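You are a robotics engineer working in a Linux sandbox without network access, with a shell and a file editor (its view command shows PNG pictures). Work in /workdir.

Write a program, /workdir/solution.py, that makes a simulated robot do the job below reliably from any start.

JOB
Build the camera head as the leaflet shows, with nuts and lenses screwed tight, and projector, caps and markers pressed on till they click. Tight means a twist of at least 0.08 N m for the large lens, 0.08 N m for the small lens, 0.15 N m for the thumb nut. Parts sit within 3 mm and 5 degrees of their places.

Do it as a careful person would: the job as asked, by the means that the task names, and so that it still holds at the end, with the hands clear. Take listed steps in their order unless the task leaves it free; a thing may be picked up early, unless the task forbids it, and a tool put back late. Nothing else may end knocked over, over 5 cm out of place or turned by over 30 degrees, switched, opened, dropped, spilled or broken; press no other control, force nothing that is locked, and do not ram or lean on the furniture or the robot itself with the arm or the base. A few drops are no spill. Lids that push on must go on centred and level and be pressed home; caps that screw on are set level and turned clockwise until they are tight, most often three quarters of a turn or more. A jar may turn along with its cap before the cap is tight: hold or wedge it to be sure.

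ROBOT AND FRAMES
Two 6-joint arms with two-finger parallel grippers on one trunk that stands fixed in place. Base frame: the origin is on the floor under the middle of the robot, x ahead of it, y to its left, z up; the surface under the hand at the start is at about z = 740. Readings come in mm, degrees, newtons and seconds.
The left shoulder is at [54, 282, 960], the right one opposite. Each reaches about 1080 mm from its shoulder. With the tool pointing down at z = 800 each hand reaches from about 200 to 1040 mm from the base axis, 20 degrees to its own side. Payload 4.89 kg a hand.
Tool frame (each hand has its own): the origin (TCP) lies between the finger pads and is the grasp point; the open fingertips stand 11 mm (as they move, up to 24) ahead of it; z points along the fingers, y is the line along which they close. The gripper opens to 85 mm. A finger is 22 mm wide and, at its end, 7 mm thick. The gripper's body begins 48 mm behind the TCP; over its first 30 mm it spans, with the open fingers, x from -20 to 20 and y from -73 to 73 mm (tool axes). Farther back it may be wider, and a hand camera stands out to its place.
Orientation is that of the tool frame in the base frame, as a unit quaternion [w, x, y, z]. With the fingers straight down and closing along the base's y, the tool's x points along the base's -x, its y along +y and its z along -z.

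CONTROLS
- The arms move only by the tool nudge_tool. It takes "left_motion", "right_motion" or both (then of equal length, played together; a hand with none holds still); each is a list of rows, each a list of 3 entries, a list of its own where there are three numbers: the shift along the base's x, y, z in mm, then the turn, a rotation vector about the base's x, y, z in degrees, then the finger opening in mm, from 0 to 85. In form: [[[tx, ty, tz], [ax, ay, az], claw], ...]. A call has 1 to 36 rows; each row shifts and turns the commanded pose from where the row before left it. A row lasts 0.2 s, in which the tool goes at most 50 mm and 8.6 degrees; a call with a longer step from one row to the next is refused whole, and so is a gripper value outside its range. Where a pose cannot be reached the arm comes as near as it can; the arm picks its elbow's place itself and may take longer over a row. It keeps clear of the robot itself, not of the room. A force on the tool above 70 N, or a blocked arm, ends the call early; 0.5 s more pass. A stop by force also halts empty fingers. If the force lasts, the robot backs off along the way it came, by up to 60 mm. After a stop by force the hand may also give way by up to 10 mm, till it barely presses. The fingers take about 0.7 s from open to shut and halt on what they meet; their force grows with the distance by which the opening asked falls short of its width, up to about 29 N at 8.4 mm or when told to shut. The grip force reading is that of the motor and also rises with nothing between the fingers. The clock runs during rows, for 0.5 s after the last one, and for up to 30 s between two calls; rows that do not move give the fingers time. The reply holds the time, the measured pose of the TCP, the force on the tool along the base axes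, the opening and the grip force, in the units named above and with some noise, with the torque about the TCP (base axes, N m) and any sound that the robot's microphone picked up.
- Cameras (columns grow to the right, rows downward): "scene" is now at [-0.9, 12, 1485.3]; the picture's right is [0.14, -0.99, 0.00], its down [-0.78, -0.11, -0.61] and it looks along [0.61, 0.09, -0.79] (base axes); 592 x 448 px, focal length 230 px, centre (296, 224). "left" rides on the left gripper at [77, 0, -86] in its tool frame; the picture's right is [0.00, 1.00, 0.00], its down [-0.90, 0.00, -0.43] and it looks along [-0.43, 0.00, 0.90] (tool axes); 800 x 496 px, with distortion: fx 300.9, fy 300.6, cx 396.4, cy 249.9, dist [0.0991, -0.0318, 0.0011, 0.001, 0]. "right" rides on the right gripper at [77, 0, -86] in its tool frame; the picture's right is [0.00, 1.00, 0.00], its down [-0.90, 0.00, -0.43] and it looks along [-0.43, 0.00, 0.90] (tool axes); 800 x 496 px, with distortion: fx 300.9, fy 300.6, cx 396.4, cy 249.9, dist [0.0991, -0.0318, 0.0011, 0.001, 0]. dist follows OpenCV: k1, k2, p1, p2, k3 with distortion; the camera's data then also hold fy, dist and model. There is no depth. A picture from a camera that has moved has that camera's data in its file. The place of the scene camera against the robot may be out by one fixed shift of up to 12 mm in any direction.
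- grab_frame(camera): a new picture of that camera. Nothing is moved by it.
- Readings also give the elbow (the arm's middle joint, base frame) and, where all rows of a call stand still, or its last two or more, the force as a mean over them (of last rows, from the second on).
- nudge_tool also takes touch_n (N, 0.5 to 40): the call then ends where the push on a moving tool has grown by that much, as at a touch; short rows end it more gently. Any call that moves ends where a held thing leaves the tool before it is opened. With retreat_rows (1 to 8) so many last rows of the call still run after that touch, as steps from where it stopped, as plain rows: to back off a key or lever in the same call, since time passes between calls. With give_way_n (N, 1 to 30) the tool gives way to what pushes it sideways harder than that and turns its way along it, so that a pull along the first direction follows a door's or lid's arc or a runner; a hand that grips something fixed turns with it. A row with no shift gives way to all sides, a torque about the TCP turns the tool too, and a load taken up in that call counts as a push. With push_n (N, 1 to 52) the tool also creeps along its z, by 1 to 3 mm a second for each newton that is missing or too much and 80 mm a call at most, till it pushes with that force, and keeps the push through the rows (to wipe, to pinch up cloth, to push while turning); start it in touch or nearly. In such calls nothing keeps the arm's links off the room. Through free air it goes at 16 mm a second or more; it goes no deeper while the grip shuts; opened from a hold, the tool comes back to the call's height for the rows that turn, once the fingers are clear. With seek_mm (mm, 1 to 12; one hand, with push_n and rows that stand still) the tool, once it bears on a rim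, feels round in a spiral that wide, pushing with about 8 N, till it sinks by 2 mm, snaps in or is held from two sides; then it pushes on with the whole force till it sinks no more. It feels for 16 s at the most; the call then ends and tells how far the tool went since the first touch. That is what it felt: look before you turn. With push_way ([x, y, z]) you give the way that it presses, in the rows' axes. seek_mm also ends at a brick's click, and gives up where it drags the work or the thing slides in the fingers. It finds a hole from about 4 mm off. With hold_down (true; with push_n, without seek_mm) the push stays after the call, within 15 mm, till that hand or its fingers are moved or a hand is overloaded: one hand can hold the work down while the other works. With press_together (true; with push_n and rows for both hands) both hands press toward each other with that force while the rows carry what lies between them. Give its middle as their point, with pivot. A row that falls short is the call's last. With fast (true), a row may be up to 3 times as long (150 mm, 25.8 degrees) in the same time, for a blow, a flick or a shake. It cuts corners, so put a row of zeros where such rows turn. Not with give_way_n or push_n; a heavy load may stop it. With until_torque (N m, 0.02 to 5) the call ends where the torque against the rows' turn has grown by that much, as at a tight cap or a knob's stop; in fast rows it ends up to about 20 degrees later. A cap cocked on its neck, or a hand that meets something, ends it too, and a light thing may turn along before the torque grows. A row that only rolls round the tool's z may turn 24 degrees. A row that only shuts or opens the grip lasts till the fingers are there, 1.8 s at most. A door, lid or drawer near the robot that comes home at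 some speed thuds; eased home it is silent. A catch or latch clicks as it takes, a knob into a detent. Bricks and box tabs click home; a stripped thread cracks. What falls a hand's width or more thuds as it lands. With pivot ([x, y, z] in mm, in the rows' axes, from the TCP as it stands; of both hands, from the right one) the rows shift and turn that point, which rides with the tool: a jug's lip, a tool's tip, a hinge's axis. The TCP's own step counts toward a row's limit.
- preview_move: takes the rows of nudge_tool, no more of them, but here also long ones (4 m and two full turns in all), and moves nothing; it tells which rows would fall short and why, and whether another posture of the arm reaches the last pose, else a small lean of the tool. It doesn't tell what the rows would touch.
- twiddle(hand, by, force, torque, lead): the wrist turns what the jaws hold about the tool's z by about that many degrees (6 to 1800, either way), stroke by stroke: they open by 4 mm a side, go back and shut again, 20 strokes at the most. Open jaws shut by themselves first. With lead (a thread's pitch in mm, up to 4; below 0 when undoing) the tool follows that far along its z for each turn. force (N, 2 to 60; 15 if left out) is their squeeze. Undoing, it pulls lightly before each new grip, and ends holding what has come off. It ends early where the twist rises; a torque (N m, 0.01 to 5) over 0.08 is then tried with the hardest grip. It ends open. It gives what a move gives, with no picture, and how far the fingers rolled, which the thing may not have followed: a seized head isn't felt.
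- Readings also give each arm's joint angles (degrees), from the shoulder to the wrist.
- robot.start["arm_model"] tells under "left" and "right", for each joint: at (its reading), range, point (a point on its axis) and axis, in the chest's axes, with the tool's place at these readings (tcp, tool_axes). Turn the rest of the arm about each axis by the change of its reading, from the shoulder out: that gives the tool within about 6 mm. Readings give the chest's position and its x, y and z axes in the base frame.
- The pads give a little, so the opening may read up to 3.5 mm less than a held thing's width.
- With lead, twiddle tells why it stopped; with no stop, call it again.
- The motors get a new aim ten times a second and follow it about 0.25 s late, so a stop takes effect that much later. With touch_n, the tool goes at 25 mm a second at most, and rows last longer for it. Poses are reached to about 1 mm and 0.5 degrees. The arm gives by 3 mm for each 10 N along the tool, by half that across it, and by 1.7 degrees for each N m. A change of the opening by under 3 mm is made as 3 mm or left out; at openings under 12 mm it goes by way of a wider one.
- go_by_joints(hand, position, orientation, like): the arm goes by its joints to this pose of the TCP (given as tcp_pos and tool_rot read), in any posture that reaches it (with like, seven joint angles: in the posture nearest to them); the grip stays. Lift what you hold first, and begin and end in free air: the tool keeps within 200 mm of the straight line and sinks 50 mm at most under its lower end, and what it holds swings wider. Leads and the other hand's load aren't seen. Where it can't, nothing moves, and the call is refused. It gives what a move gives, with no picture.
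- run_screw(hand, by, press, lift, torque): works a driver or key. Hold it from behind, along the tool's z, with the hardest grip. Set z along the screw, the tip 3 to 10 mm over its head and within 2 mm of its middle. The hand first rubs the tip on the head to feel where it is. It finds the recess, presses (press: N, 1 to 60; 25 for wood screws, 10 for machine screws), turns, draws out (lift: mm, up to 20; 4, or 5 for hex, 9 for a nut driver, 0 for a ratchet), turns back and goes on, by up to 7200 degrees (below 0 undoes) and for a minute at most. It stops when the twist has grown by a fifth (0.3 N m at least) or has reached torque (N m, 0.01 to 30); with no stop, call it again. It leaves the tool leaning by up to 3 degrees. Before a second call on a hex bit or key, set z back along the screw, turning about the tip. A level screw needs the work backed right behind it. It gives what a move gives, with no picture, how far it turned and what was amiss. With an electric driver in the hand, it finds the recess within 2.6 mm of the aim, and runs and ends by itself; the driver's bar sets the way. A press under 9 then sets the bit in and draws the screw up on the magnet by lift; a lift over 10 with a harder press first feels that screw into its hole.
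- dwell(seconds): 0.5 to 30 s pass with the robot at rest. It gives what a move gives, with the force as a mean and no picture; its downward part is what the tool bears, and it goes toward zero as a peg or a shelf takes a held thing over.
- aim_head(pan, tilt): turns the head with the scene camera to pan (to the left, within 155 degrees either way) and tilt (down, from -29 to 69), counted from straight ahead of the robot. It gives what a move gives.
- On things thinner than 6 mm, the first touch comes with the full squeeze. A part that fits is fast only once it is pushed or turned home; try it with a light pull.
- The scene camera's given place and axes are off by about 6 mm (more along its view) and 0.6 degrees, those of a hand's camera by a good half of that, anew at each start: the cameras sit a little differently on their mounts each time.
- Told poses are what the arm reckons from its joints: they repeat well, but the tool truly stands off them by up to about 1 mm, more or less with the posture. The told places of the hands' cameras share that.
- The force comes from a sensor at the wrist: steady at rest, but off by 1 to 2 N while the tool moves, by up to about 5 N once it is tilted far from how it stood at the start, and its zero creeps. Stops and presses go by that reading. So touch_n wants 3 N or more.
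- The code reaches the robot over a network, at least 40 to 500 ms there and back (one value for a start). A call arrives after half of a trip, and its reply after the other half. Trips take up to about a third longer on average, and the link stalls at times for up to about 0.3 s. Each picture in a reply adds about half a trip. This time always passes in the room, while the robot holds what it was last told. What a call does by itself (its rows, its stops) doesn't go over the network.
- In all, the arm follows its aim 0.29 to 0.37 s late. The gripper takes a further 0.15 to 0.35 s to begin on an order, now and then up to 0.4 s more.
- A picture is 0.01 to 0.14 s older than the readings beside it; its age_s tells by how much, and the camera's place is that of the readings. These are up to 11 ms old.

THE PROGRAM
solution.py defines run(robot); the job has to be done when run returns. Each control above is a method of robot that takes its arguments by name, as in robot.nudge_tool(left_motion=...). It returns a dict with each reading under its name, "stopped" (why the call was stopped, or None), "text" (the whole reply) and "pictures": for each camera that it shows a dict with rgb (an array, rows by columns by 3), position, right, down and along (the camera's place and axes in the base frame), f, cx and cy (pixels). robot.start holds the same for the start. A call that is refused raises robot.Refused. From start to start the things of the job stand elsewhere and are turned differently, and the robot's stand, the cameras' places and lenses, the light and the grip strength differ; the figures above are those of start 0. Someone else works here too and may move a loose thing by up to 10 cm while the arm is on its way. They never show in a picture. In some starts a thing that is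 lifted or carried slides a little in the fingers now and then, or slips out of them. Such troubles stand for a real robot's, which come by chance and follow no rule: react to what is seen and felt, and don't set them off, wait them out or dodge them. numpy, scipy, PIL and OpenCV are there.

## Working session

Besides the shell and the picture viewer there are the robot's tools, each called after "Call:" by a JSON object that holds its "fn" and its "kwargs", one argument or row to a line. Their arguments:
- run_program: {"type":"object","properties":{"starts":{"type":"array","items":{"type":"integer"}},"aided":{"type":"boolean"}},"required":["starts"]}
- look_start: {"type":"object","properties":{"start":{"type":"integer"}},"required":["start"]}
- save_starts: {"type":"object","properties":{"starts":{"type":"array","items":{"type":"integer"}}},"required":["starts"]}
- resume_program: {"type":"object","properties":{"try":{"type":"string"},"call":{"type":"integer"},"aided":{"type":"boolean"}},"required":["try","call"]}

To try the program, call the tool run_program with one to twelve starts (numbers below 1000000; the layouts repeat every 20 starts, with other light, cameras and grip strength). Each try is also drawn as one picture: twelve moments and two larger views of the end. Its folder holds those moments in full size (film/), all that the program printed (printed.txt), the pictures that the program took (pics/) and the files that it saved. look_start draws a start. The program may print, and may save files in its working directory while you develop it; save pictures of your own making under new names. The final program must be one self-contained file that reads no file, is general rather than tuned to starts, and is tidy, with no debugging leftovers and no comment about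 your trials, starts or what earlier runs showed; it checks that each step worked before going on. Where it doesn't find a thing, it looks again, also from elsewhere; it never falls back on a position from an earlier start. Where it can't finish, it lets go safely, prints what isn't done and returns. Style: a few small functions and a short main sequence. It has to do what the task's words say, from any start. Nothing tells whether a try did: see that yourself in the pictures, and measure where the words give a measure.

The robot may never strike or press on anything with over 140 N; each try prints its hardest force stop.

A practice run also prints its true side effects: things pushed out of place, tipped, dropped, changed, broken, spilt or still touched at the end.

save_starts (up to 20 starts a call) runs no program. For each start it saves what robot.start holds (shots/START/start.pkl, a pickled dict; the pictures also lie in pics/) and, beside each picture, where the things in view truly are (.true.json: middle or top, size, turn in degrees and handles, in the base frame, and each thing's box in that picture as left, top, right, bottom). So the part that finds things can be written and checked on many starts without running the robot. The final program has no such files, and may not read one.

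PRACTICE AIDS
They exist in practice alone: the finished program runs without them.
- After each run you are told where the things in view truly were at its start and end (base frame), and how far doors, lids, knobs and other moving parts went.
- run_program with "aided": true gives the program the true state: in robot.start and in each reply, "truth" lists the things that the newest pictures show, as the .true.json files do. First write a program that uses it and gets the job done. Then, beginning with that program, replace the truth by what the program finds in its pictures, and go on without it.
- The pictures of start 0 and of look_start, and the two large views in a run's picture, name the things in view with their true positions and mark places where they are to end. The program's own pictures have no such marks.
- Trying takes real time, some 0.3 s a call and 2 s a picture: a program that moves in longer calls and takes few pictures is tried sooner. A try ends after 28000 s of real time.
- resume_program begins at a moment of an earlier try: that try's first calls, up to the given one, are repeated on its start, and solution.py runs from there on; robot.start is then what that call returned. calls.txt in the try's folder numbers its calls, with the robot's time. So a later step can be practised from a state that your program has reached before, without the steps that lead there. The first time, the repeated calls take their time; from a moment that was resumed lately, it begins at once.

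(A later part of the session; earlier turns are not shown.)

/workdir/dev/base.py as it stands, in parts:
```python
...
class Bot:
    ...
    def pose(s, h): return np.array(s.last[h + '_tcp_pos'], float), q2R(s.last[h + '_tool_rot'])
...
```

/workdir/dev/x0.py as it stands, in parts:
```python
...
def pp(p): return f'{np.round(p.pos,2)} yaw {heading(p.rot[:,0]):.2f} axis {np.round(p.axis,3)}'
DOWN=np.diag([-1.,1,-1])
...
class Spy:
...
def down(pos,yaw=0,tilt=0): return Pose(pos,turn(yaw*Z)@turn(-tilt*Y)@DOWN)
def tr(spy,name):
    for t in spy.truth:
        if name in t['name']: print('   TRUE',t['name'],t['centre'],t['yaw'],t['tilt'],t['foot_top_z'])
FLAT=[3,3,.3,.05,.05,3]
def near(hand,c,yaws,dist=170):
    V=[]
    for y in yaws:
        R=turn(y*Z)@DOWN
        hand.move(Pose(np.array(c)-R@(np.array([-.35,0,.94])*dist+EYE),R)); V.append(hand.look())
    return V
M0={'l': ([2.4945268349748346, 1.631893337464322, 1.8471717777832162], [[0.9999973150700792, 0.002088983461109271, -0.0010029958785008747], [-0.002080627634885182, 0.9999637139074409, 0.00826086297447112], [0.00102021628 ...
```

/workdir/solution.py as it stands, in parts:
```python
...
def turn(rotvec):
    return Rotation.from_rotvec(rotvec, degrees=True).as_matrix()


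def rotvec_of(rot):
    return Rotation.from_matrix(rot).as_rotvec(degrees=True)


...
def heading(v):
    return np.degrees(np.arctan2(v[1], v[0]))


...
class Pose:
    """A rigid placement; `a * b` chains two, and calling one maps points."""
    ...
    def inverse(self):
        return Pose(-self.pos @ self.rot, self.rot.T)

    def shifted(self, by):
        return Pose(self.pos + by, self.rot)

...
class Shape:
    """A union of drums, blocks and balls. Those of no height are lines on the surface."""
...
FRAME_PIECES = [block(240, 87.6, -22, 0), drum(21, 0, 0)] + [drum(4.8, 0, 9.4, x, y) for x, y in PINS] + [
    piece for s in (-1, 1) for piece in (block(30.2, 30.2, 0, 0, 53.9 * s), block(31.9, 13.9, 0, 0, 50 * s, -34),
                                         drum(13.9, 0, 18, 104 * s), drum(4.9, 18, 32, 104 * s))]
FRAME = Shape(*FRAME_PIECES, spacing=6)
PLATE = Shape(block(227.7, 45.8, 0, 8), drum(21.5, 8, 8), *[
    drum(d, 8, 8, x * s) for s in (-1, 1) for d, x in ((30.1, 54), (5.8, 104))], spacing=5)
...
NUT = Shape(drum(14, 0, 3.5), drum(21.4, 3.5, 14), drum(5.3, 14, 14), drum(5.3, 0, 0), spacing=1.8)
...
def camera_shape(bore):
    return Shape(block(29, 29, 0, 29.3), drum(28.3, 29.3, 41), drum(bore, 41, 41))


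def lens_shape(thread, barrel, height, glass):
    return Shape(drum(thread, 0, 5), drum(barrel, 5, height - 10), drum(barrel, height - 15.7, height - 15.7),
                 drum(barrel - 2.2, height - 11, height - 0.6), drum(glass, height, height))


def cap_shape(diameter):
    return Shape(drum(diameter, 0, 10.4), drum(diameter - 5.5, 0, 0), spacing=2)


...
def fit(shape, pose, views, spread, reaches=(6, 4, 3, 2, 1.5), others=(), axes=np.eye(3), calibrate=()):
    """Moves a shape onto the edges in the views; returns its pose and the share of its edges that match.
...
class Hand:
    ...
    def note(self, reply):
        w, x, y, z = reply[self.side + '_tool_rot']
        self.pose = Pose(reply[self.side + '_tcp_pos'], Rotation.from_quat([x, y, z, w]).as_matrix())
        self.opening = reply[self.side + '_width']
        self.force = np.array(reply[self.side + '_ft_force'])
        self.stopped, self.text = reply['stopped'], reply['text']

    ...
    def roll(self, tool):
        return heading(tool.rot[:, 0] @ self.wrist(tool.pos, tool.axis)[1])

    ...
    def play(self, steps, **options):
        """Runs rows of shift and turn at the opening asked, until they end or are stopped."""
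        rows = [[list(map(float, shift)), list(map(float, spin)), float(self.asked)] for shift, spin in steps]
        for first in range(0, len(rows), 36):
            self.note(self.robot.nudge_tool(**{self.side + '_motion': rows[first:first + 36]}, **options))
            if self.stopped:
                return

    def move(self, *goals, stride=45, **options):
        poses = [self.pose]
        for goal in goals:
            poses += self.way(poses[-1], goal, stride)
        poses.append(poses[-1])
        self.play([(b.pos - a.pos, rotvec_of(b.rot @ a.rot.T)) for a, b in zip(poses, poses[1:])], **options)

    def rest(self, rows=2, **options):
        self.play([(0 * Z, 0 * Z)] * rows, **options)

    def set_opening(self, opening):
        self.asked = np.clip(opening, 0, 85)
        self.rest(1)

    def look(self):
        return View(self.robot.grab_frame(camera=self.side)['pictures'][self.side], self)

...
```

Call:
{"fn": "resume_program", "kwargs": {
  "try": "010_start0",
  "call": 35,
  "aided": true
}}

```text
start 0: the program ran to its end; ended at 143 s after 54 calls; force stops 0; side effects: none; picture: runs/012_start0/film.png
truly, at the start (base frame, mm): camera head frame middle [624.0, 75.0, 767.0], turned -89.0 degrees; blue camera middle [534.0, 290.0, 768.0], turned 25.0 degrees; red camera middle [725.0, 39.0, 760.0], turned 8.0 degrees; clamp plate middle [658.0, -230.0, 761.0], turned -90.0 degrees; large lens middle [782.0, 378.0, 760.0], turned 97.0 degrees; large lens cap middle [643.0, 489.0, 745.0], turned 121.0 degrees; small lens middle [459.0, 108.0, 756.0], turned 133.0 degrees; small lens cap middle [761.0, 181.0, 745.0], turned -139.0 degrees; dot projector middle [708.0, 357.0, 758.0], turned -170.0 degrees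; thumb nut middle [801.0, -114.0, 747.0], turned 70.0 degrees; thumb nut middle [362.0, 52.0, 747.0], turned -23.0 degrees; tracking marker middle [523.0, 59.0, 748.0], turned 53.0 degrees; tracking marker middle [740.0, -17.0, 748.0], turned 120.0 degrees; tracking marker middle [524.0, 6.0, 748.0], turned 47.0 degrees; parts board middle [630.0, 335.0, 746.0], turned -90.0 degrees; parts board middle [596.0, -231.0, 748.0], turned -90.0 degrees
truly, at the end (base frame, mm): camera head frame middle [622.0, 74.0, 767.0], turned -89.0 degrees; blue camera middle [620.0, 128.0, 770.0], turned 1.0 degrees; red camera middle [623.0, 20.0, 770.0], turned 1.0 degrees; clamp plate middle [658.0, -230.0, 761.0], turned -90.0 degrees; large lens middle [782.0, 378.0, 760.0], turned 97.0 degrees; large lens cap middle [643.0, 489.0, 745.0], turned 121.0 degrees; small lens middle [459.0, 108.0, 756.0], turned 133.0 degrees; small lens cap middle [761.0, 181.0, 745.0], turned -139.0 degrees; dot projector middle [622.0, 74.0, 770.0], turned 175.0 degrees; thumb nut middle [801.0, -114.0, 747.0], turned 70.0 degrees; thumb nut middle [362.0, 52.0, 747.0], turned -23.0 degrees; tracking marker middle [523.0, 59.0, 748.0], turned 53.0 degrees; tracking marker middle [740.0, -17.0, 748.0], turned 120.0 degrees; tracking marker middle [524.0, 6.0, 748.0], turned 47.0 degrees; parts board middle [624.0, 336.0, 746.0], turned -90.0 degrees; leaflet middle [932.0, 60.0, 873.0], turned -90.0 degrees
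is [-0.7   0.01 -0.71] 0.5690021855929477
stand [560. 200. 740.] yaw -0.57 axis [-0.01 -0.    1.  ]
[27] nudge_tool {'touch_n': 3}
      left_tcp_pos: [541.6, 199.2, 781.0]
      left_ft_force: [2.6, 0.1, -0.9]
      left_width: 19.9
      stopped in row 12 (left hand): the force on the tool changed by as much as was asked; the commanded pose now lies on the row's line, as far along as the tool got
at [ 0.07 -0.52  0.44]
[28] nudge_tool {}
      left_tcp_pos: [541.6, 199.2, 781.0]
      left_ft_force: [2.1, 0.0, -1.6]
      left_mean force: [2.11, 0.25, -1.36]
      left_width: 36.3
   TRUE dot projector [560.0, 200.0, 760.0] 176.0 0 [740.0, 780.0]
proj [560.85 199.22 739.95] yaw -0.00 axis [-0.  0.  1.] 0.5469476623315424
frame [622.15  73.78 762.19] yaw -88.65 axis [ 0. -0.  1.] 0.7070059863690613
err [ 0.2  -0.46 19.87]
held [-0.22  0.58 45.74] yaw -89.84 axis [-0. -0. -1.] seen [-0.84 -0.46 45.67] yaw -89.84 axis [-0.01 -0.01 -1.  ] 0.6480022661987747
   TRUE dot projector [622.0, 75.0, 786.0] 176.0 1 [766.0, 806.0]
calls 44
[45] nudge_tool {'touch_n': 4}
      left_tcp_pos: [622.2, 74.2, 807.2]
      left_ft_force: [1.1, -0.4, 0.4]
      left_width: 19.9
      stopped in row 6 (left hand): the force on the tool changed by as much as was asked; the commanded pose now lies on the row's line, as far along as the tool got
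at [-0.4   0.64 11.27]
[46] nudge_tool {'push_n': 8}
      left_tcp_pos: [622.0, 73.4, 800.7]
      left_ft_force: [-2.1, -1.0, 2.1]
      left_mean force: [-0.78, -0.85, 1.88]
      left_width: 19.9
at [-0.6  -0.16  4.77]
[47] nudge_tool {'push_n': 14}
      left_tcp_pos: [621.8, 73.2, 796.8]
      left_ft_force: [-5.5, 0.7, 12.2]
      left_mean force: [-3.42, 0.11, 7.57]
      left_width: 19.9
at [-0.8  -0.36  0.87]
[48] nudge_tool {'push_n': 20}
      left_tcp_pos: [621.3, 73.2, 794.6]
      left_ft_force: [-6.9, -1.7, 16.2]
      left_mean force: [-5.98, -0.14, 16.92]
      left_width: 19.9
      heard: snap
at [-1.3  -0.36 -1.33]
[49] nudge_tool {'push_n': 28}
      left_tcp_pos: [621.5, 73.3, 788.4]
      left_ft_force: [-7.9, 2.2, 20.7]
      left_mean force: [-7.57, -0.07, 19.33]
      left_width: 19.9
at [-1.1  -0.26 -7.53]
[50] nudge_tool {}
      left_tcp_pos: [621.4, 73.4, 788.4]
      left_ft_force: [0.5, -0.4, 0.9]
      left_mean force: [0.41, -0.26, 0.91]
      left_width: 36.3
   TRUE dot projector [622.0, 74.0, 770.0] 175.0 0 [750.0, 790.0]
   TRUE camera head frame [622.0, 74.0, 767.0] -89.0 0 [740.0, 795.0]
calls 52
```

```bash
cd /workdir; head -42 runs/012_start0/printed.txt | cut -c1-200
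```

```text
bracket [ 76.21   0.4  -85.35] yaw 89.92 axis [-0.43  0.    0.9 ]
err [0.5 0.9 0. ] [-0.23 -0.23  0.11]
err [-0.3 -0.4 -0.2] [0.34 0.23 0.11]
err [ 0.7 -0.5  0.1] [-0.11 -0.23  0.11]
err [ 0.1  0.6 -0.1] [-0.23  0.34 -0.34]
err [-0.5  0.5  0.1] [-0.11 -0.23  0.11]
err [-0.5 -0.9  0.1] [ 0.46 -0.23  0.11]
err [0.5 0.4 0.2] [-0.23  0.23  0.11]
err [-0.4  0.  -0.8] [-0.11 -0.23 -0.34]
proj [709.04 376.9  757.73] yaw 137.19 axis [-0.12 -0.99 -0.01] 0.5110773343578021
proj [709.28 376.78 757.84] yaw 149.48 axis [-0.12 -0.99 -0.  ] 0.520237387786311
0 0.6616738743732365 101.63257 96.81322
40 0.6501427350504754 12.605305 62.946243
axis [-0.12 -0.99 -0.  ]
roll 84.62799178644624 560.5009165258041
[21] nudge_tool {'touch_n': 6}
      left_tcp_pos: [704.3, 336.1, 775.2]
      left_ft_force: [0.6, 1.2, 0.9]
      left_width: 35.9
      stopped in row 11 (left hand): the force on the tool changed by as much as was asked; the commanded pose now lies on the row's line, as far along as the tool got
[22] nudge_tool {}
      left_tcp_pos: [704.1, 336.5, 776.2]
      left_ft_force: [0.0, 1.8, 2.6]
      left_mean force: [0.41, 1.5, 1.55]
      left_width: 19.9
[23] nudge_tool {}
      left_tcp_pos: [703.9, 336.4, 840.9]
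      left_ft_force: [1.1, 1.7, -1.3]
      left_width: 19.9
held [15.35  0.45 41.84] yaw -179.19 axis [-0.7  -0.   -0.71] seen [15.46  0.4  42.11] yaw -179.19 axis [-0.7   0.01 -0.71] 0.5690021855929477
stand [560. 200. 740.] yaw -0.57 axis [-0.01 -0.    1.  ]
[27] nudge_tool {'touch_n': 3}
      left_tcp_pos: [541.6, 199.2, 781.0]
      left_ft_force: [2.6, 0.1, -0.9]
      left_width: 19.9
      stopped in row 12 (left hand): the force on the tool changed by as much as was asked; the commanded pose now lies on the row's line, as far along as the tool got
at [ 0.07 -0.52  0.44]
[28] nudge_tool {}
      left_tcp_pos: [541.6, 199.2, 781.0]
      left_ft_force: [2.1, 0.0, -1.6]
      left_mean force: [2.11, 0.25, -1.36]
      left_width: 36.3
```

```bash
cd /workdir
tail -4 runs/012_start0/calls.txt
cat > dev/x3.py <<'EOF'
def run(robot):
    spy=Spy(robot); spy.other='right'
    L=Hand(spy,'left')
    L.asked=85
    L.move(down([500,450,950]))
    cmd=L.pose.pos.copy()
    def go(d,n=1,rest=0,**k):
        nonlocal cmd
        d=np.array(d,float); cmd=cmd+d*n; L.play([(d,0*Z)]*n+[(0*Z,0*Z)]*rest,**k); print(d,n,k,'err',L.pose.pos-cmd, rotvec_of(L.pose.rot@DOWN.T))
    for k in range(6): go([.1,0,0])
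    for k in range(4): go([-.01,0,0])
    for k in range(4): go([0,0,-5])
    for k in range(4): go([0,0,-1],3,touch_n=5)
    for k in range(3): go([0,.3,0],1,touch_n=5)
    for k in range(3): go([0,0,0],2,push_n=2)
    for k in range(3): go([0,0,-1],3,give_way_n=5)
    print(L.text)
EOF
cat src/*.py dev/x0.py dev/x3.py > solution.py
```

```text
86 139.3 s nudge_tool
87 141.0 s nudge_tool
88 142.3 s nudge_tool
89 142.4 s grab_frame
```

Call:
{"fn": "resume_program", "kwargs": {
  "try": "010_start0",
  "call": 1
}}

```text
start 0: the program ran to its end; ended at 33 s after 30 calls; force stops 0; side effects: none; picture: runs/013_start0/film.png
truly, at the start (base frame, mm): camera head frame middle [624.0, 75.0, 767.0], turned -89.0 degrees; blue camera middle [534.0, 290.0, 768.0], turned 25.0 degrees; red camera middle [725.0, 39.0, 760.0], turned 8.0 degrees; clamp plate middle [658.0, -230.0, 761.0], turned -90.0 degrees; large lens middle [782.0, 378.0, 760.0], turned 97.0 degrees; large lens cap middle [643.0, 489.0, 745.0], turned 121.0 degrees; small lens middle [459.0, 108.0, 756.0], turned 133.0 degrees; small lens cap middle [761.0, 181.0, 745.0], turned -139.0 degrees; dot projector middle [708.0, 357.0, 758.0], turned -170.0 degrees; thumb nut middle [801.0, -114.0, 747.0], turned 70.0 degrees; thumb nut middle [362.0, 52.0, 747.0], turned -23.0 degrees; tracking marker middle [523.0, 59.0, 748.0], turned 53.0 degrees; tracking marker middle [740.0, -17.0, 748.0], turned 120.0 degrees; tracking marker middle [524.0, 6.0, 748.0], turned 47.0 degrees; parts board middle [630.0, 335.0, 746.0], turned -90.0 degrees; parts board middle [596.0, -231.0, 748.0], turned -90.0 degrees
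truly, at the end (base frame, mm): camera head frame middle [624.0, 75.0, 767.0], turned -89.0 degrees; blue camera middle [534.0, 290.0, 768.0], turned 25.0 degrees; red camera middle [725.0, 39.0, 760.0], turned 8.0 degrees; clamp plate middle [658.0, -230.0, 761.0], turned -90.0 degrees; large lens middle [782.0, 378.0, 760.0], turned 97.0 degrees; large lens cap middle [643.0, 489.0, 745.0], turned 121.0 degrees; small lens middle [459.0, 108.0, 756.0], turned 133.0 degrees; small lens cap middle [761.0, 181.0, 745.0], turned -139.0 degrees; dot projector middle [708.0, 357.0, 758.0], turned -170.0 degrees; thumb nut middle [801.0, -114.0, 747.0], turned 70.0 degrees; thumb nut middle [362.0, 52.0, 747.0], turned -23.0 degrees; tracking marker middle [523.0, 59.0, 748.0], turned 53.0 degrees; tracking marker middle [740.0, -17.0, 748.0], turned 120.0 degrees; tracking marker middle [524.0, 6.0, 748.0], turned 47.0 degrees; parts board middle [630.0, 335.0, 746.0], turned -90.0 degrees; parts board middle [596.0, -231.0, 748.0], turned -90.0 degrees
 0. ] 1 {} err [ 0.3  0.3 -0.1] [ 0.   -0.23 -0.11]
[0.1 0.  0. ] 1 {} err [ 0.2  0.3 -0.1] [ 0.   -0.23 -0.11]
[0.1 0.  0. ] 1 {} err [ 0.1  0.3 -0.1] [ 0.   -0.23 -0.11]
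[0.1 0.  0. ] 1 {} err [-0.   0.3  0. ] [ 0.   -0.23 -0.11]
[-0.01  0.    0.  ] 1 {} err [ 0.01  0.3  -0.1 ] [ 0.   -0.23 -0.11]
[-0.01  0.    0.  ] 1 {} err [ 0.02  0.3  -0.1 ] [ 0.   -0.23 -0.11]
[-0.01  0.    0.  ] 1 {} err [ 0.03  0.3  -0.1 ] [ 0.   -0.23 -0.11]
[-0.01  0.    0.  ] 1 {} err [ 0.04  0.3  -0.1 ] [ 0.   -0.23 -0.11]
[ 0.  0. -5.] 1 {} err [ 0.14  0.4  -0.2 ] [ 0.   -0.23 -0.11]
[ 0.  0. -5.] 1 {} err [ 0.14  0.4  -0.2 ] [ 0.   -0.23 -0.11]
[ 0.  0. -5.] 1 {} err [ 0.04  0.2  -0.8 ] [ 0.   -0.11 -0.11]
[ 0.  0. -5.] 1 {} err [0.04 0.   0.  ] [ 0.   -0.23 -0.11]
[ 0.  0. -1.] 3 {'touch_n': 5} err [ 0.34  0.1  -0.1 ] [ 0.   -0.23 -0.11]
[ 0.  0. -1.] 3 {'touch_n': 5} err [ 0.24  0.3  -0.4 ] [ 0.   -0.23 -0.11]
[ 0.  0. -1.] 3 {'touch_n': 5} err [ 0.14  0.3  -0.6 ] [ 0.   -0.23 -0.11]
[ 0.  0. -1.] 3 {'touch_n': 5} err [ 0.34  0.3  -0.7 ] [ 0.   -0.23 -0.11]
[0.  0.3 0. ] 1 {'touch_n': 5} err [ 0.24  0.   -0.5 ] [ 0.   -0.23 -0.11]
[0.  0.3 0. ] 1 {'touch_n': 5} err [ 0.34 -0.3  -0.5 ] [ 0.   -0.23 -0.11]
[0.  0.3 0. ] 1 {'touch_n': 5} err [ 0.24  0.3  -0.7 ] [ 0.   -0.23 -0.11]
[0. 0. 0.] 2 {'push_n': 2} err [ 0.14  0.3  -1.7 ] [ 0.   -0.23 -0.11]
[0. 0. 0.] 2 {'push_n': 2} err [ 0.34  0.3  -2.5 ] [ 0.   -0.23 -0.11]
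[0. 0. 0.] 2 {'push_n': 2} err [ 0.24  0.3  -3.5 ] [ 0.   -0.23 -0.11]
[ 0.  0. -1.] 3 {'give_way_n': 5} err [ 0.34  0.   -3.6 ] [ 0.   -0.23 -0.11]
[ 0.  0. -1.] 3 {'give_way_n': 5} err [ 0.14  0.2  -3.6 ] [ 0.   -0.23 -0.11]
[ 0.  0. -1.] 3 {'give_way_n': 5} err [ 0.24  0.3  -3.7 ] [ 0.   -0.23 -0.11]
time_s: 32.6
left_tcp_pos: [500.8, 450.9, 906.4]
left_tool_rot: [0.002, 0.001, 1.0, 0.0]
left_ft_force: [-0.4, 0.2, 0.8]
left_ft_torque: [0.0, -0.05, 0.0]
left_width: 85.0
left_grip_force: 0.1
left_joint angles: [-21.7, 1.1, 0.0, 126.1, 127.3, 90.0, -21.8]
left_elbow: [69.9, 415.9, 1384.9]
right_tcp_pos: [653.6, -326.4, 1067.6]
right_tool_rot: [0.001, 0.001, 1.0, 0.0]
right_ft_force: [0.0, -0.2, 0.1]
right_ft_torque: [0.04, -0.01, 0.01]
right_width: 85.0
right_grip_force: 0.1
right_joint angles: [-3.9, 13.4, 0.0, 85.9, 99.4, 90.0, -3.9]
right_elbow: [159.0, -420.0, 1373.0]
left joints allow a turn about the tool's z of: [150.0, -190.0]
chest position: [-0.2, 0.1, 960.1]
chest axes: [[1.0, 0.0, 0.0], [0.0, 1.0, 0.0], [0.0, 0.0, 1.0]]
head pan, tilt: [8.0, 52.1]
```

```bash
cd /workdir; head -12 runs/013_start0/printed.txt | cut -c1-200
```

```text
[0.1 0.  0. ] 1 {} err [0.5 0.2 0. ] [ 0.   -0.23 -0.11]
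[0.1 0.  0. ] 1 {} err [ 0.4  0.3 -0.1] [ 0.   -0.23 -0.11]
[0.1 0.  0. ] 1 {} err [ 0.3  0.3 -0.1] [ 0.   -0.23 -0.11]
[0.1 0.  0. ] 1 {} err [ 0.2  0.3 -0.1] [ 0.   -0.23 -0.11]
[0.1 0.  0. ] 1 {} err [ 0.1  0.3 -0.1] [ 0.   -0.23 -0.11]
[0.1 0.  0. ] 1 {} err [-0.   0.3  0. ] [ 0.   -0.23 -0.11]
[-0.01  0.    0.  ] 1 {} err [ 0.01  0.3  -0.1 ] [ 0.   -0.23 -0.11]
[-0.01  0.    0.  ] 1 {} err [ 0.02  0.3  -0.1 ] [ 0.   -0.23 -0.11]
[-0.01  0.    0.  ] 1 {} err [ 0.03  0.3  -0.1 ] [ 0.   -0.23 -0.11]
[-0.01  0.    0.  ] 1 {} err [ 0.04  0.3  -0.1 ] [ 0.   -0.23 -0.11]
[ 0.  0. -5.] 1 {} err [ 0.14  0.4  -0.2 ] [ 0.   -0.23 -0.11]
[ 0.  0. -5.] 1 {} err [ 0.14  0.4  -0.2 ] [ 0.   -0.23 -0.11]
```

```bash
cd /workdir
cat > dev/x4.py <<'EOF'
def run(robot):
    spy=Spy(robot); spy.other='left'
    L=Hand(spy,'left'); L.mount=Pose(*M0['l']); L.asked=85
    R=Hand(spy,'right'); R.mount=Pose(*M0['r'])
    L.move(L.pose.shifted(80*Z),down([420,540,980]))
    V=near(R,[658,-230,760],(-60,0),200)
    P,q=fit(PLATE,Pose([658,-230,757],turn(-90*Z)),V,FLAT); print('plate',pp(P),q)
    g=down(P([0,0,-1+21.8]),heading(P.rot[:,0])); print('roll',R.roll(g))
    R.asked=62; R.move(g.shifted(60*Z)); R.look(); spy.say=True
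    R.move(g,stride=10,touch_n=6); R.set_opening(0); held=R.pose.inverse()*P; R.move(g.shifted(70*Z)); spy.say=False
    F=Pose([622,74,762],turn(-88.7*Z)); g=F*Pose([0,0,18])*held.inverse()
    R.move(g.shifted(70*Z),g.shifted(22*Z)); v=R.look()
    P2,q=fit(PLATE,R.pose*held,[v],[1,1,.3,1,1,1]); print('held',pp(held),'seen',pp(v.tool.inverse()*P2),q); tr(spy,'plate')
    class O: 
        def distance(s,p): return PLATE.distance(P2.inverse()(p))
    F2,q=fit(FRAME,F,[v],FLAT,others=[O()]); print('frame',pp(F2),q)
    pickle.dump((v.image,v.told.pos,v.told.rot),open('v.pkl','wb'))
    held=v.tool.inverse()*P2; g=F2*Pose([0,0,18])*held.inverse()
    spy.say=True
    R.move(g.shifted(18*Z)); print('at',R.pose.pos-g.pos); R.look()
    R.move(g.shifted(-2*Z),stride=1,touch_n=3); print('at',R.pose.pos-g.pos); R.look()
    if R.pose.pos[2]-g.pos[2]>3:
        R.rest(2,push_n=10,seek_mm=3); print('at',R.pose.pos-g.pos); R.look()
    R.set_opening(62); spy.say=False; R.move(g.shifted(70*Z)); R.look(); tr(spy,'plate'); tr(spy,'frame')
    print('calls',spy.n)
    R.asked=85
    V=near(R,[801,-114,747],(-60,0))
    P,q=fit(NUT,Pose([801,-114,740]),V,FLAT); print('nut',pp(P),q)
    g=down(P([0,0,3+23.8]),0)
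    R.asked=36; R.move(g.shifted(60*Z)); R.move(g,stride=10,touch_n=6); R.set_opening(0); print('width',R.opening); held=R.pose.inverse()*P; R.move(g.shifted(80*Z))
    g=Pose(F2([104,0,26]))*held.inverse(); R.move(g.shifted(40*Z),g.shifted(13*Z)); v=R.look()
    P2,q=fit(NUT,R.pose*held,[v],[1,1,.3,1,1,1]); print('held',pp(held),'seen',pp(v.tool.inverse()*P2),q); tr(spy,'nut')
    held=v.tool.inverse()*P2; g=Pose(F2([104,0,26]))*held.inverse()
    spy.say=True
    R.move(g.shifted(10*Z)); R.move(g.shifted(-2*Z),stride=.6,touch_n=3); print('at',R.pose.pos-g.pos); R.look(); tr(spy,'nut')
    print('calls',spy.n)
    for k in range(2):
        R.note(spy.twiddle(hand='right',by=720,force=15,torque=0.2,lead=1.0)); print('at',R.pose.pos-g.pos); R.look(); tr(spy,'nut'); tr(spy,'frame')
    print('calls',spy.n)
EOF
cat src/*.py dev/x0.py dev/x4.py > solution.py
```

```text
(no output)
```

Call:
{"fn": "resume_program", "kwargs": {
  "try": "012_start0",
  "call": 88,
  "aided": true
}}

```text
start 0: the program ran to its end; ended at 295 s after 40 calls; force stops 0; side effects: none; picture: runs/014_start0/film.png
truly, at the start (base frame, mm): camera head frame middle [624.0, 75.0, 767.0], turned -89.0 degrees; blue camera middle [534.0, 290.0, 768.0], turned 25.0 degrees; red camera middle [725.0, 39.0, 760.0], turned 8.0 degrees; clamp plate middle [658.0, -230.0, 761.0], turned -90.0 degrees; large lens middle [782.0, 378.0, 760.0], turned 97.0 degrees; large lens cap middle [643.0, 489.0, 745.0], turned 121.0 degrees; small lens middle [459.0, 108.0, 756.0], turned 133.0 degrees; small lens cap middle [761.0, 181.0, 745.0], turned -139.0 degrees; dot projector middle [708.0, 357.0, 758.0], turned -170.0 degrees; thumb nut middle [801.0, -114.0, 747.0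], turned 70.0 degrees; thumb nut middle [362.0, 52.0, 747.0], turned -23.0 degrees; tracking marker middle [523.0, 59.0, 748.0], turned 53.0 degrees; tracking marker middle [740.0, -17.0, 748.0], turned 120.0 degrees; tracking marker middle [524.0, 6.0, 748.0], turned 47.0 degrees; parts board middle [630.0, 335.0, 746.0], turned -90.0 degrees; parts board middle [596.0, -231.0, 748.0], turned -90.0 degrees
truly, at the end (base frame, mm): camera head frame middle [622.0, 73.0, 767.0], turned -88.0 degrees; blue camera middle [621.0, 127.0, 770.0], turned 1.0 degrees; red camera middle [623.0, 19.0, 770.0], turned 1.0 degrees; clamp plate middle [622.0, 73.0, 784.0], turned -88.0 degrees; large lens middle [782.0, 378.0, 760.0], turned 97.0 degrees; large lens cap middle [643.0, 489.0, 745.0], turned 121.0 degrees; small lens middle [459.0, 108.0, 756.0], turned 133.0 degrees; small lens cap middle [761.0, 181.0, 745.0], turned -139.0 degrees; dot projector middle [622.0, 73.0, 770.0], turned 175.0 degrees; thumb nut middle [625.0, -31.0, 797.0], turned 75.0 degrees; thumb nut middle [362.0, 52.0, 747.0], turned -23.0 degrees; tracking marker middle [523.0, 59.0, 748.0], turned 53.0 degrees; tracking marker middle [740.0, -17.0, 748.0], turned 120.0 degrees; tracking marker middle [524.0, 6.0, 748.0], turned 47.0 degrees; parts board middle [596.0, -231.0, 748.0], turned -90.0 degrees; leaflet middle [932.0, 60.0, 873.0], turned -90.0 degrees
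.98]
      right_width: 46.0
      the right tool went since the first touch: [-2.2, -1.8, -15.0]
      stopped in row 2 (right hand): it sank and bears again, or is held from two sides; the commanded pose is now the measured one
at [-1.44 -1.34  0.65]
[19] nudge_tool {}
      right_tcp_pos: [622.1, 72.9, 801.6]
      right_ft_force: [-0.3, 0.0, 0.3]
      right_mean force: [-0.23, 0.06, 0.24]
      right_width: 62.8
   TRUE clamp plate [622.0, 73.0, 784.0] -88.0 0 [780.0, 788.0]
   TRUE camera head frame [622.0, 74.0, 767.0] -89.0 0 [740.0, 795.0]
calls 21
nut [ 802.45 -114.26  740.03] yaw 0.00 axis [0. 0. 1.] 0.5573994867265823
width 21.4
held [ 0.58 -0.1  27.07] yaw 179.89 axis [ 0.01 -0.01 -1.  ] seen [-0.2  -0.17 27.15] yaw 179.82 axis [ 0.   -0.01 -1.  ] 0.6100368762509207
   TRUE thumb nut [624.0, -30.0, 808.0] 70.0 0 [801.0, 815.0]
   TRUE thumb nut [362.0, 52.0, 747.0] -23.0 0 [740.0, 754.0]
[32] nudge_tool {}
      right_tcp_pos: [625.9, -30.8, 825.1]
      right_ft_force: [-0.1, 0.2, 0.4]
      right_width: 21.4
[33] nudge_tool {'touch_n': 3}
      right_tcp_pos: [625.5, -30.9, 820.0]
      right_ft_force: [-0.3, 0.8, -1.0]
      right_width: 21.1
      stopped in row 10 (right hand): the force on the tool changed by as much as was asked; the commanded pose now lies on the row's line, as far along as the tool got
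at [-0.25 -0.27  4.78]
   TRUE thumb nut [624.0, -30.0, 800.0] 74.0 0 [793.0, 807.0]
   TRUE thumb nut [362.0, 52.0, 747.0] -23.0 0 [740.0, 754.0]
calls 34
[35] twiddle {'hand': 'right', 'by': 720, 'force': 15, 'torque': 0.2, 'lead': 1.0}
      right_tcp_pos: [626.1, -30.6, 817.8]
      right_ft_force: [-0.1, -0.1, 0.4]
      right_mean force: [0.1, -0.07, 0.07]
      right_width: 32.4
      fingers rolled: 720.0
      strokes: 6
at [0.35 0.03 2.58]
   TRUE thumb nut [625.0, -31.0, 798.0] 75.0 0 [791.0, 805.0]
   TRUE thumb nut [362.0, 52.0, 747.0] -23.0 0 [740.0, 754.0]
   TRUE camera head frame [622.0, 73.0, 767.0] -88.0 0 [740.0, 795.0]
[37] twiddle {'hand': 'right', 'by': 720, 'force': 15, 'torque': 0.2, 'lead': 1.0}
      right_tcp_pos: [624.7, -30.4, 816.1]
      right_ft_force: [0.1, -0.3, -0.1]
      right_mean force: [0.05, -0.32, -0.15]
      right_width: 32.4
      fingers rolled: 720.0
      strokes: 6
at [-1.05  0.23  0.88]
   TRUE thumb nut [625.0, -31.0, 797.0] 75.0 0 [790.0, 804.0]
   TRUE thumb nut [362.0, 52.0, 747.0] -23.0 0 [740.0, 754.0]
   TRUE camera head frame [622.0, 73.0, 767.0] -88.0 0 [740.0, 795.0]
calls 38
```

```bash
cd /workdir; head -50 runs/014_start0/printed.txt | cut -c1-200
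```

```text
plate [ 659.21 -230.96  757.31] yaw -89.83 axis [0. 0. 1.] 0.6597476657909472
roll 95.02971548429618
[8] nudge_tool {'touch_n': 6}
      right_tcp_pos: [659.6, -230.7, 778.2]
      right_ft_force: [0.0, 0.5, 0.6]
      right_width: 62.0
[9] nudge_tool {}
      right_tcp_pos: [659.5, -230.7, 778.5]
      right_ft_force: [-0.3, -0.4, 3.2]
      right_mean force: [-0.03, 0.04, 1.84]
      right_width: 46.0
[10] nudge_tool {}
      right_tcp_pos: [659.4, -230.4, 847.3]
      right_ft_force: [0.8, 0.5, -1.6]
      right_width: 46.0
held [-0.23 -0.38 21.19] yaw -179.84 axis [-0.  0. -1.] seen [-0.97 -0.48 20.88] yaw -180.00 axis [-0.01  0.01 -1.  ] 0.5696065911413053
   TRUE clamp plate [622.0, 74.0, 806.0] -88.0 0 [801.0, 810.0]
frame [623.23  73.01 762.07] yaw -88.56 axis [ 0. -0.  1.] 0.6137813037187014
[13] nudge_tool {}
      right_tcp_pos: [624.2, 74.8, 818.6]
      right_ft_force: [-0.3, 0.2, -1.4]
      right_width: 46.0
at [ 0.66  0.66 17.65]
[15] nudge_tool {'touch_n': 3}
      right_tcp_pos: [624.2, 74.6, 816.6]
      right_ft_force: [0.4, -0.8, -1.2]
      right_width: 46.0
      stopped in row 6 (right hand): the force on the tool changed by as much as was asked; the commanded pose now lies on the row's line, as far along as the tool got
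at [ 0.66  0.46 15.65]
[17] nudge_tool {'push_n': 10, 'seek_mm': 3}
      right_tcp_pos: [622.1, 72.8, 801.6]
      right_ft_force: [-1.2, -0.6, 1.8]
      right_mean force: [-0.17, -0.44, 4.98]
      right_width: 46.0
      the right tool went since the first touch: [-2.2, -1.8, -15.0]
      stopped in row 2 (right hand): it sank and bears again, or is held from two sides; the commanded pose is now the measured one
at [-1.44 -1.34  0.65]
[19] nudge_tool {}
      right_tcp_pos: [622.1, 72.9, 801.6]
      right_ft_force: [-0.3, 0.0, 0.3]
      right_mean force: [-0.23, 0.06, 0.24]
      right_width: 62.8
   TRUE clamp plate [622.0, 73.0, 784.0] -88.0 0 [780.0, 788.0]
   TRUE camera head frame [622.0, 74.0, 767.0] -89.0 0 [740.0, 795.0]
calls 21
nut [ 802.45 -114.26  740.03] yaw 0.00 axis [0. 0. 1.] 0.5573994867265823
width 21.4
held [ 0.58 -0.1  27.07] yaw 179.89 axis [ 0.01 -0.01 -1.  ] seen [-0.2  -0.17 27.15] yaw 179.82 axis [ 0.   -0.01 -1.  ] 0.6100368762509207
   TRUE thumb nut [624.0, -30.0, 808.0] 70.0 0 [801.0, 815.0]
   TRUE thumb nut [362.0, 52.0, 747.0] -23.0 0 [740.0, 754.0]
```

```bash
cd /workdir
tail -6 runs/014_start0/calls.txt
cat > dev/x5.py <<'EOF'
def run(robot):
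    spy=Spy(robot); spy.other='left'
    L=Hand(spy,'left'); L.mount=Pose(*M0['l']); L.asked=85
    R=Hand(spy,'right'); R.mount=Pose(*M0['r']); R.asked=32
    spy.say=True
    R.note(spy.twiddle(hand='right',by=1800,force=15,torque=0.2,lead=0.8)); R.look(); tr(spy,'nut'); tr(spy,'frame')
    R.note(spy.twiddle(hand='right',by=120,force=30,torque=0.25,lead=0.8)); R.look(); tr(spy,'nut'); tr(spy,'frame')
    spy.say=False
    R.move(R.pose.shifted(80*Z),down([420,-540,980]))
    spy.other='right'
    LENS=lens_shape(25.4,34.4,40,25.3); CAP=cap_shape(38.3)
    L.move(down([650,400,950]))
    V=near(L,[782,378,760],(-60,0))
    P,q=fit(LENS,Pose([782,378,740]),V,FLAT); print('lens',pp(P),q)
    g=down(P([0,0,17+23]),0)
    L.asked=50; L.move(g.shifted(60*Z)); L.move(g,stride=10,touch_n=6); L.set_opening(0); print('width',L.opening); held=L.pose.inverse()*P; L.move(g.shifted(100*Z))
    F=Pose([622,73.4,762],turn(-88.4*Z))
    g=Pose(F([-54,0,24]))*held.inverse(); L.move(g.shifted(50*Z),g.shifted(11*Z)); v=L.look()
    A=Shape(*FRAME_PIECES,*[(k,m+18*Z,h) for k,m,h in PLATE.pieces],*[(k,m+[x,0,-12],h) for x,b in((-54,25.7),(54,17.2)) for k,m,h in camera_shape(b).pieces],spacing=6)
    P2,q=fit(LENS,L.pose*held,[v],[1,1,.3,1,1,1]); print('held',pp(held),'seen',pp(v.tool.inverse()*P2),q); tr(spy,'large lens')
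    class O: 
        def distance(s,p): return LENS.distance(P2.inverse()(p))
    F,q=fit(A,F,[v],FLAT,others=[O()]); print('frame',pp(F),q); tr(spy,'blue')
    held=v.tool.inverse()*P2; g=Pose(F([-54,0,24]))*held.inverse()
    spy.say=True
    L.move(g.shifted(8*Z)); L.move(g.shifted(-2*Z),stride=.6,touch_n=3); print('at',L.pose.pos-g.pos); L.look(); tr(spy,'large lens')
    print('calls',spy.n)
    for k in range(2):
        L.note(spy.twiddle(hand='left',by=1800 if k else 360,force=15,torque=0.14,lead=0.8)); print('at',L.pose.pos-g.pos); L.look(); tr(spy,'large lens'); tr(spy,'frame')
    spy.say=False
    print('calls',spy.n)
    L.asked=50; L.move(L.pose.shifted(80*Z)); L.asked=85
    V=near(L,[643,489,745],(-60,0))
    P,q=fit(CAP,Pose([643,489,740]),V,FLAT); print('cap',pp(P),q)
    g=down(P([0,0,2+22.7]),0)
    L.asked=52; L.move(g.shifted(60*Z)); L.move(g,stride=10,touch_n=6); L.set_opening(0); print('width',L.opening); held=L.pose.inverse()*P; L.move(g.shifted(130*Z))
    g=Pose(F([-54,0,55]))*held.inverse(); L.move(g.shifted(50*Z),g.shifted(16*Z)); v=L.look()
    P2,q=fit(CAP,L.pose*held,[v],[1,1,.3,1,1,1]); print('held',pp(held),'seen',pp(v.tool.inverse()*P2),q); tr(spy,'large lens')
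    held=v.tool.inverse()*P2; g=Pose(F([-54,0,55]))*held.inverse()
    spy.say=True
    L.move(g.shifted(12*Z)); L.move(g.shifted(-4*Z),stride=.6,touch_n=3); print('at',L.pose.pos-g.pos); L.look(); tr(spy,'large lens')
    for f in (8,12,16):
        L.rest(6,push_n=f); print('at',L.pose.pos-g.pos)
    L.set_opening(52); spy.say=False; L.move(g.shifted(50*Z)); L.look(); tr(spy,'large lens'); tr(spy,'frame')
    print('calls',spy.n)
EOF
cat src/*.py dev/x0.py dev/x5.py > solution.py
```

```text
123 195.0 s nudge_tool
124 195.1 s grab_frame
125 245.2 s twiddle
126 245.3 s grab_frame
127 295.0 s twiddle
128 295.1 s grab_frame
```

Call:
{"fn": "resume_program", "kwargs": {
  "try": "014_start0",
  "call": 127,
  "aided": true
}}

```text
start 0: the program ran to its end; ended at 524 s after 45 calls; force stops 0; side effects: none; picture: runs/015_start0/film.png
truly, at the start (base frame, mm): camera head frame middle [624.0, 75.0, 767.0], turned -89.0 degrees; blue camera middle [534.0, 290.0, 768.0], turned 25.0 degrees; red camera middle [725.0, 39.0, 760.0], turned 8.0 degrees; clamp plate middle [658.0, -230.0, 761.0], turned -90.0 degrees; large lens middle [782.0, 378.0, 760.0], turned 97.0 degrees; large lens cap middle [643.0, 489.0, 745.0], turned 121.0 degrees; small lens middle [459.0, 108.0, 756.0], turned 133.0 degrees; small lens cap middle [761.0, 181.0, 745.0], turned -139.0 degrees; dot projector middle [708.0, 357.0, 758.0], turned -170.0 degrees; thumb nut middle [801.0, -114.0, 747.0], turned 70.0 degrees; thumb nut middle [362.0, 52.0, 747.0], turned -23.0 degrees; tracking marker middle [523.0, 59.0, 748.0], turned 53.0 degrees; tracking marker middle [740.0, -17.0, 748.0], turned 120.0 degrees; tracking marker middle [524.0, 6.0, 748.0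], turned 47.0 degrees; parts board middle [630.0, 335.0, 746.0], turned -90.0 degrees; parts board middle [596.0, -231.0, 748.0], turned -90.0 degrees
truly, at the end (base frame, mm): camera head frame middle [622.0, 73.0, 767.0], turned -89.0 degrees; red camera middle [623.0, 19.0, 770.0], turned 1.0 degrees; clamp plate middle [622.0, 72.0, 784.0], turned -88.0 degrees; large lens middle [620.0, 127.0, 807.0], turned 110.0 degrees; large lens cap middle [620.0, 127.0, 826.0], turned 121.0 degrees; small lens middle [459.0, 108.0, 756.0], turned 133.0 degrees; small lens cap middle [761.0, 181.0, 745.0], turned -139.0 degrees; dot projector middle [622.0, 73.0, 770.0], turned 175.0 degrees; thumb nut middle [624.0, -31.0, 795.0], turned 40.0 degrees; thumb nut middle [362.0, 52.0, 747.0], turned -23.0 degrees; tracking marker middle [523.0, 59.0, 748.0], turned 53.0 degrees; tracking marker middle [740.0, -17.0, 748.0], turned 120.0 degrees; tracking marker middle [524.0, 6.0, 748.0], turned 47.0 degrees; parts board middle [624.0, 336.0, 746.0], turned -90.0 degrees; leaflet middle [932.0, 60.0, 873.0], turned -90.0 degrees; parts board middle [596.0, -231.0, 748.0], turned -90.0 degrees
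.79]
   TRUE large lens [620.0, 127.0, 809.0] 98.0 0 [789.0, 829.0]
   TRUE camera head frame [622.0, 73.0, 767.0] -89.0 0 [740.0, 795.0]
[22] twiddle {'hand': 'left', 'by': 1800, 'force': 15, 'torque': 0.14, 'lead': 0.8}
      left_tcp_pos: [619.9, 126.8, 829.1]
      left_ft_force: [1.3, -0.5, 0.5]
      left_mean force: [1.36, -0.66, 0.66]
      left_width: 50.3
      fingers rolled: 1070.0
      strokes: 7
at [-1.11  0.52  3.09]
   TRUE large lens [620.0, 127.0, 807.0] 110.0 0 [787.0, 827.0]
   TRUE camera head frame [622.0, 73.0, 767.0] -89.0 0 [740.0, 795.0]
calls 23
cap [642.95 488.7  739.97] yaw -0.00 axis [-0.  0.  1.] 0.611024594823086
width 37.8
held [ 0.24 -0.05 24.73] yaw -180.00 axis [-0. -0. -1.] seen [ 0.01  0.21 24.71] yaw -179.95 axis [-0.02 -0.   -1.  ] 0.4881947787543253
   TRUE large lens [620.0, 127.0, 807.0] 110.0 0 [787.0, 827.0]
   TRUE large lens cap [623.0, 126.0, 839.0] 120.0 1 [833.0, 844.0]
[35] nudge_tool {}
      left_tcp_pos: [620.2, 127.3, 853.5]
      left_ft_force: [0.5, -0.7, 0.9]
      left_width: 37.8
[36] nudge_tool {'touch_n': 3}
      left_tcp_pos: [620.7, 127.0, 846.1]
      left_ft_force: [1.3, 0.0, 1.5]
      left_width: 37.8
      stopped in row 18 (left hand): the force on the tool changed by as much as was asked; the commanded pose now lies on the row's line, as far along as the tool got
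at [0.04 0.5  4.4 ]
   TRUE large lens [620.0, 127.0, 807.0] 110.0 0 [787.0, 827.0]
   TRUE large lens cap [620.0, 127.0, 827.0] 121.0 1 [821.0, 833.0]
[38] nudge_tool {'push_n': 8}
      left_tcp_pos: [621.0, 127.1, 845.7]
      left_ft_force: [0.0, -1.5, 8.9]
      left_mean force: [0.44, -0.37, 7.17]
      left_width: 37.8
at [0.34 0.6  4.  ]
[39] nudge_tool {'push_n': 12}
      left_tcp_pos: [620.9, 126.9, 844.7]
      left_ft_force: [-0.7, -1.7, 11.7]
      left_mean force: [-0.73, -1.31, 10.57]
      left_width: 37.8
      heard: snap
at [0.24 0.4  3.  ]
[40] nudge_tool {'push_n': 16}
      left_tcp_pos: [621.0, 126.9, 844.6]
      left_ft_force: [-1.2, -1.8, 15.6]
      left_mean force: [-1.44, -1.54, 15.1]
      left_width: 37.8
at [0.34 0.4  2.9 ]
[41] nudge_tool {}
      left_tcp_pos: [620.9, 126.9, 844.7]
      left_ft_force: [1.3, -0.1, 0.6]
      left_mean force: [1.09, -0.21, 1.02]
      left_width: 51.9
   TRUE large lens [620.0, 127.0, 807.0] 110.0 0 [787.0, 827.0]
   TRUE large lens cap [620.0, 127.0, 826.0] 121.0 0 [820.0, 831.0]
   TRUE camera head frame [622.0, 73.0, 767.0] -89.0 0 [740.0, 795.0]
calls 43
```

```bash
cd /workdir; head -62 runs/015_start0/printed.txt | cut -c1-200
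```

```text
[1] twiddle {'hand': 'right', 'by': 1800, 'force': 15, 'torque': 0.2, 'lead': 0.8}
      right_tcp_pos: [625.2, -31.1, 813.0]
      right_ft_force: [0.3, 0.1, 0.4]
      right_mean force: [0.14, -0.06, 0.13]
      right_width: 32.4
      fingers rolled: 745.0
      strokes: 7
      stopped: the twist at the wrist rose to the torque asked for
   TRUE thumb nut [625.0, -31.0, 795.0] 42.0 0 [788.0, 802.0]
   TRUE thumb nut [362.0, 52.0, 747.0] -23.0 0 [740.0, 754.0]
   TRUE camera head frame [622.0, 73.0, 767.0] -88.0 0 [740.0, 795.0]
[3] twiddle {'hand': 'right', 'by': 120, 'force': 30, 'torque': 0.25, 'lead': 0.8}
      right_tcp_pos: [625.4, -31.1, 812.8]
      right_ft_force: [0.2, 0.2, 0.5]
      right_mean force: [0.2, -0.05, 0.52]
      right_width: 32.4
      fingers rolled: 1.0
      strokes: 2
      stopped: the twist at the wrist rose to the torque asked for
   TRUE thumb nut [624.0, -31.0, 795.0] 40.0 0 [788.0, 802.0]
   TRUE thumb nut [362.0, 52.0, 747.0] -23.0 0 [740.0, 754.0]
   TRUE camera head frame [622.0, 73.0, 767.0] -89.0 0 [740.0, 795.0]
lens [782.71 378.3  739.88] yaw -0.00 axis [-0.  0.  1.] 0.6683494098032466
width 33.5
held [ 0.03 -0.4  40.12] yaw -180.00 axis [ 0.  0. -1.] seen [-0.18  0.34 40.01] yaw 179.93 axis [ 0.  0. -1.] 0.48363788708465566
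   TRUE large lens [620.0, 128.0, 817.0] 97.0 0 [797.0, 837.0]
frame [622.3   72.69 762.  ] yaw -88.68 axis [ 0. -0.  1.] 0.5662891710595593
   TRUE blue camera [620.0, 127.0, 770.0] 1.0 0 [750.0, 791.0]
[17] nudge_tool {}
      left_tcp_pos: [621.0, 126.0, 833.6]
      left_ft_force: [1.5, -0.1, 0.1]
      left_width: 33.5
[18] nudge_tool {'touch_n': 3}
      left_tcp_pos: [620.8, 126.2, 830.6]
      left_ft_force: [1.6, -0.1, -0.1]
      left_width: 33.5
      stopped in row 6 (left hand): the force on the tool changed by as much as was asked; the commanded pose now lies on the row's line, as far along as the tool got
at [-0.21 -0.08  4.59]
   TRUE large lens [620.0, 127.0, 810.0] 97.0 0 [790.0, 830.0]
calls 19
[20] twiddle {'hand': 'left', 'by': 360, 'force': 15, 'torque': 0.14, 'lead': 0.8}
      left_tcp_pos: [620.1, 127.0, 830.8]
      left_ft_force: [1.0, -0.6, 0.6]
      left_mean force: [0.77, -0.49, 0.3]
      left_width: 50.3
      fingers rolled: 360.0
      strokes: 4
at [-0.91  0.72  4.79]
   TRUE large lens [620.0, 127.0, 809.0] 98.0 0 [789.0, 829.0]
   TRUE camera head frame [622.0, 73.0, 767.0] -89.0 0 [740.0, 795.0]
[22] twiddle {'hand': 'left', 'by': 1800, 'force': 15, 'torque': 0.14, 'lead': 0.8}
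      left_tcp_pos: [619.9, 126.8, 829.1]
      left_ft_force: [1.3, -0.5, 0.5]
      left_mean force: [1.36, -0.66, 0.66]
      left_width: 50.3
      fingers rolled: 1070.0
      strokes: 7
at [-1.11  0.52  3.09]
   TRUE large lens [620.0, 127.0, 807.0] 110.0 0 [787.0, 827.0]
   TRUE camera head frame [622.0, 73.0, 767.0] -89.0 0 [740.0, 795.0]
calls 23
cap [642.95 488.7  739.97] yaw -0.00 axis [-0.  0.  1.] 0.611024594823086
```

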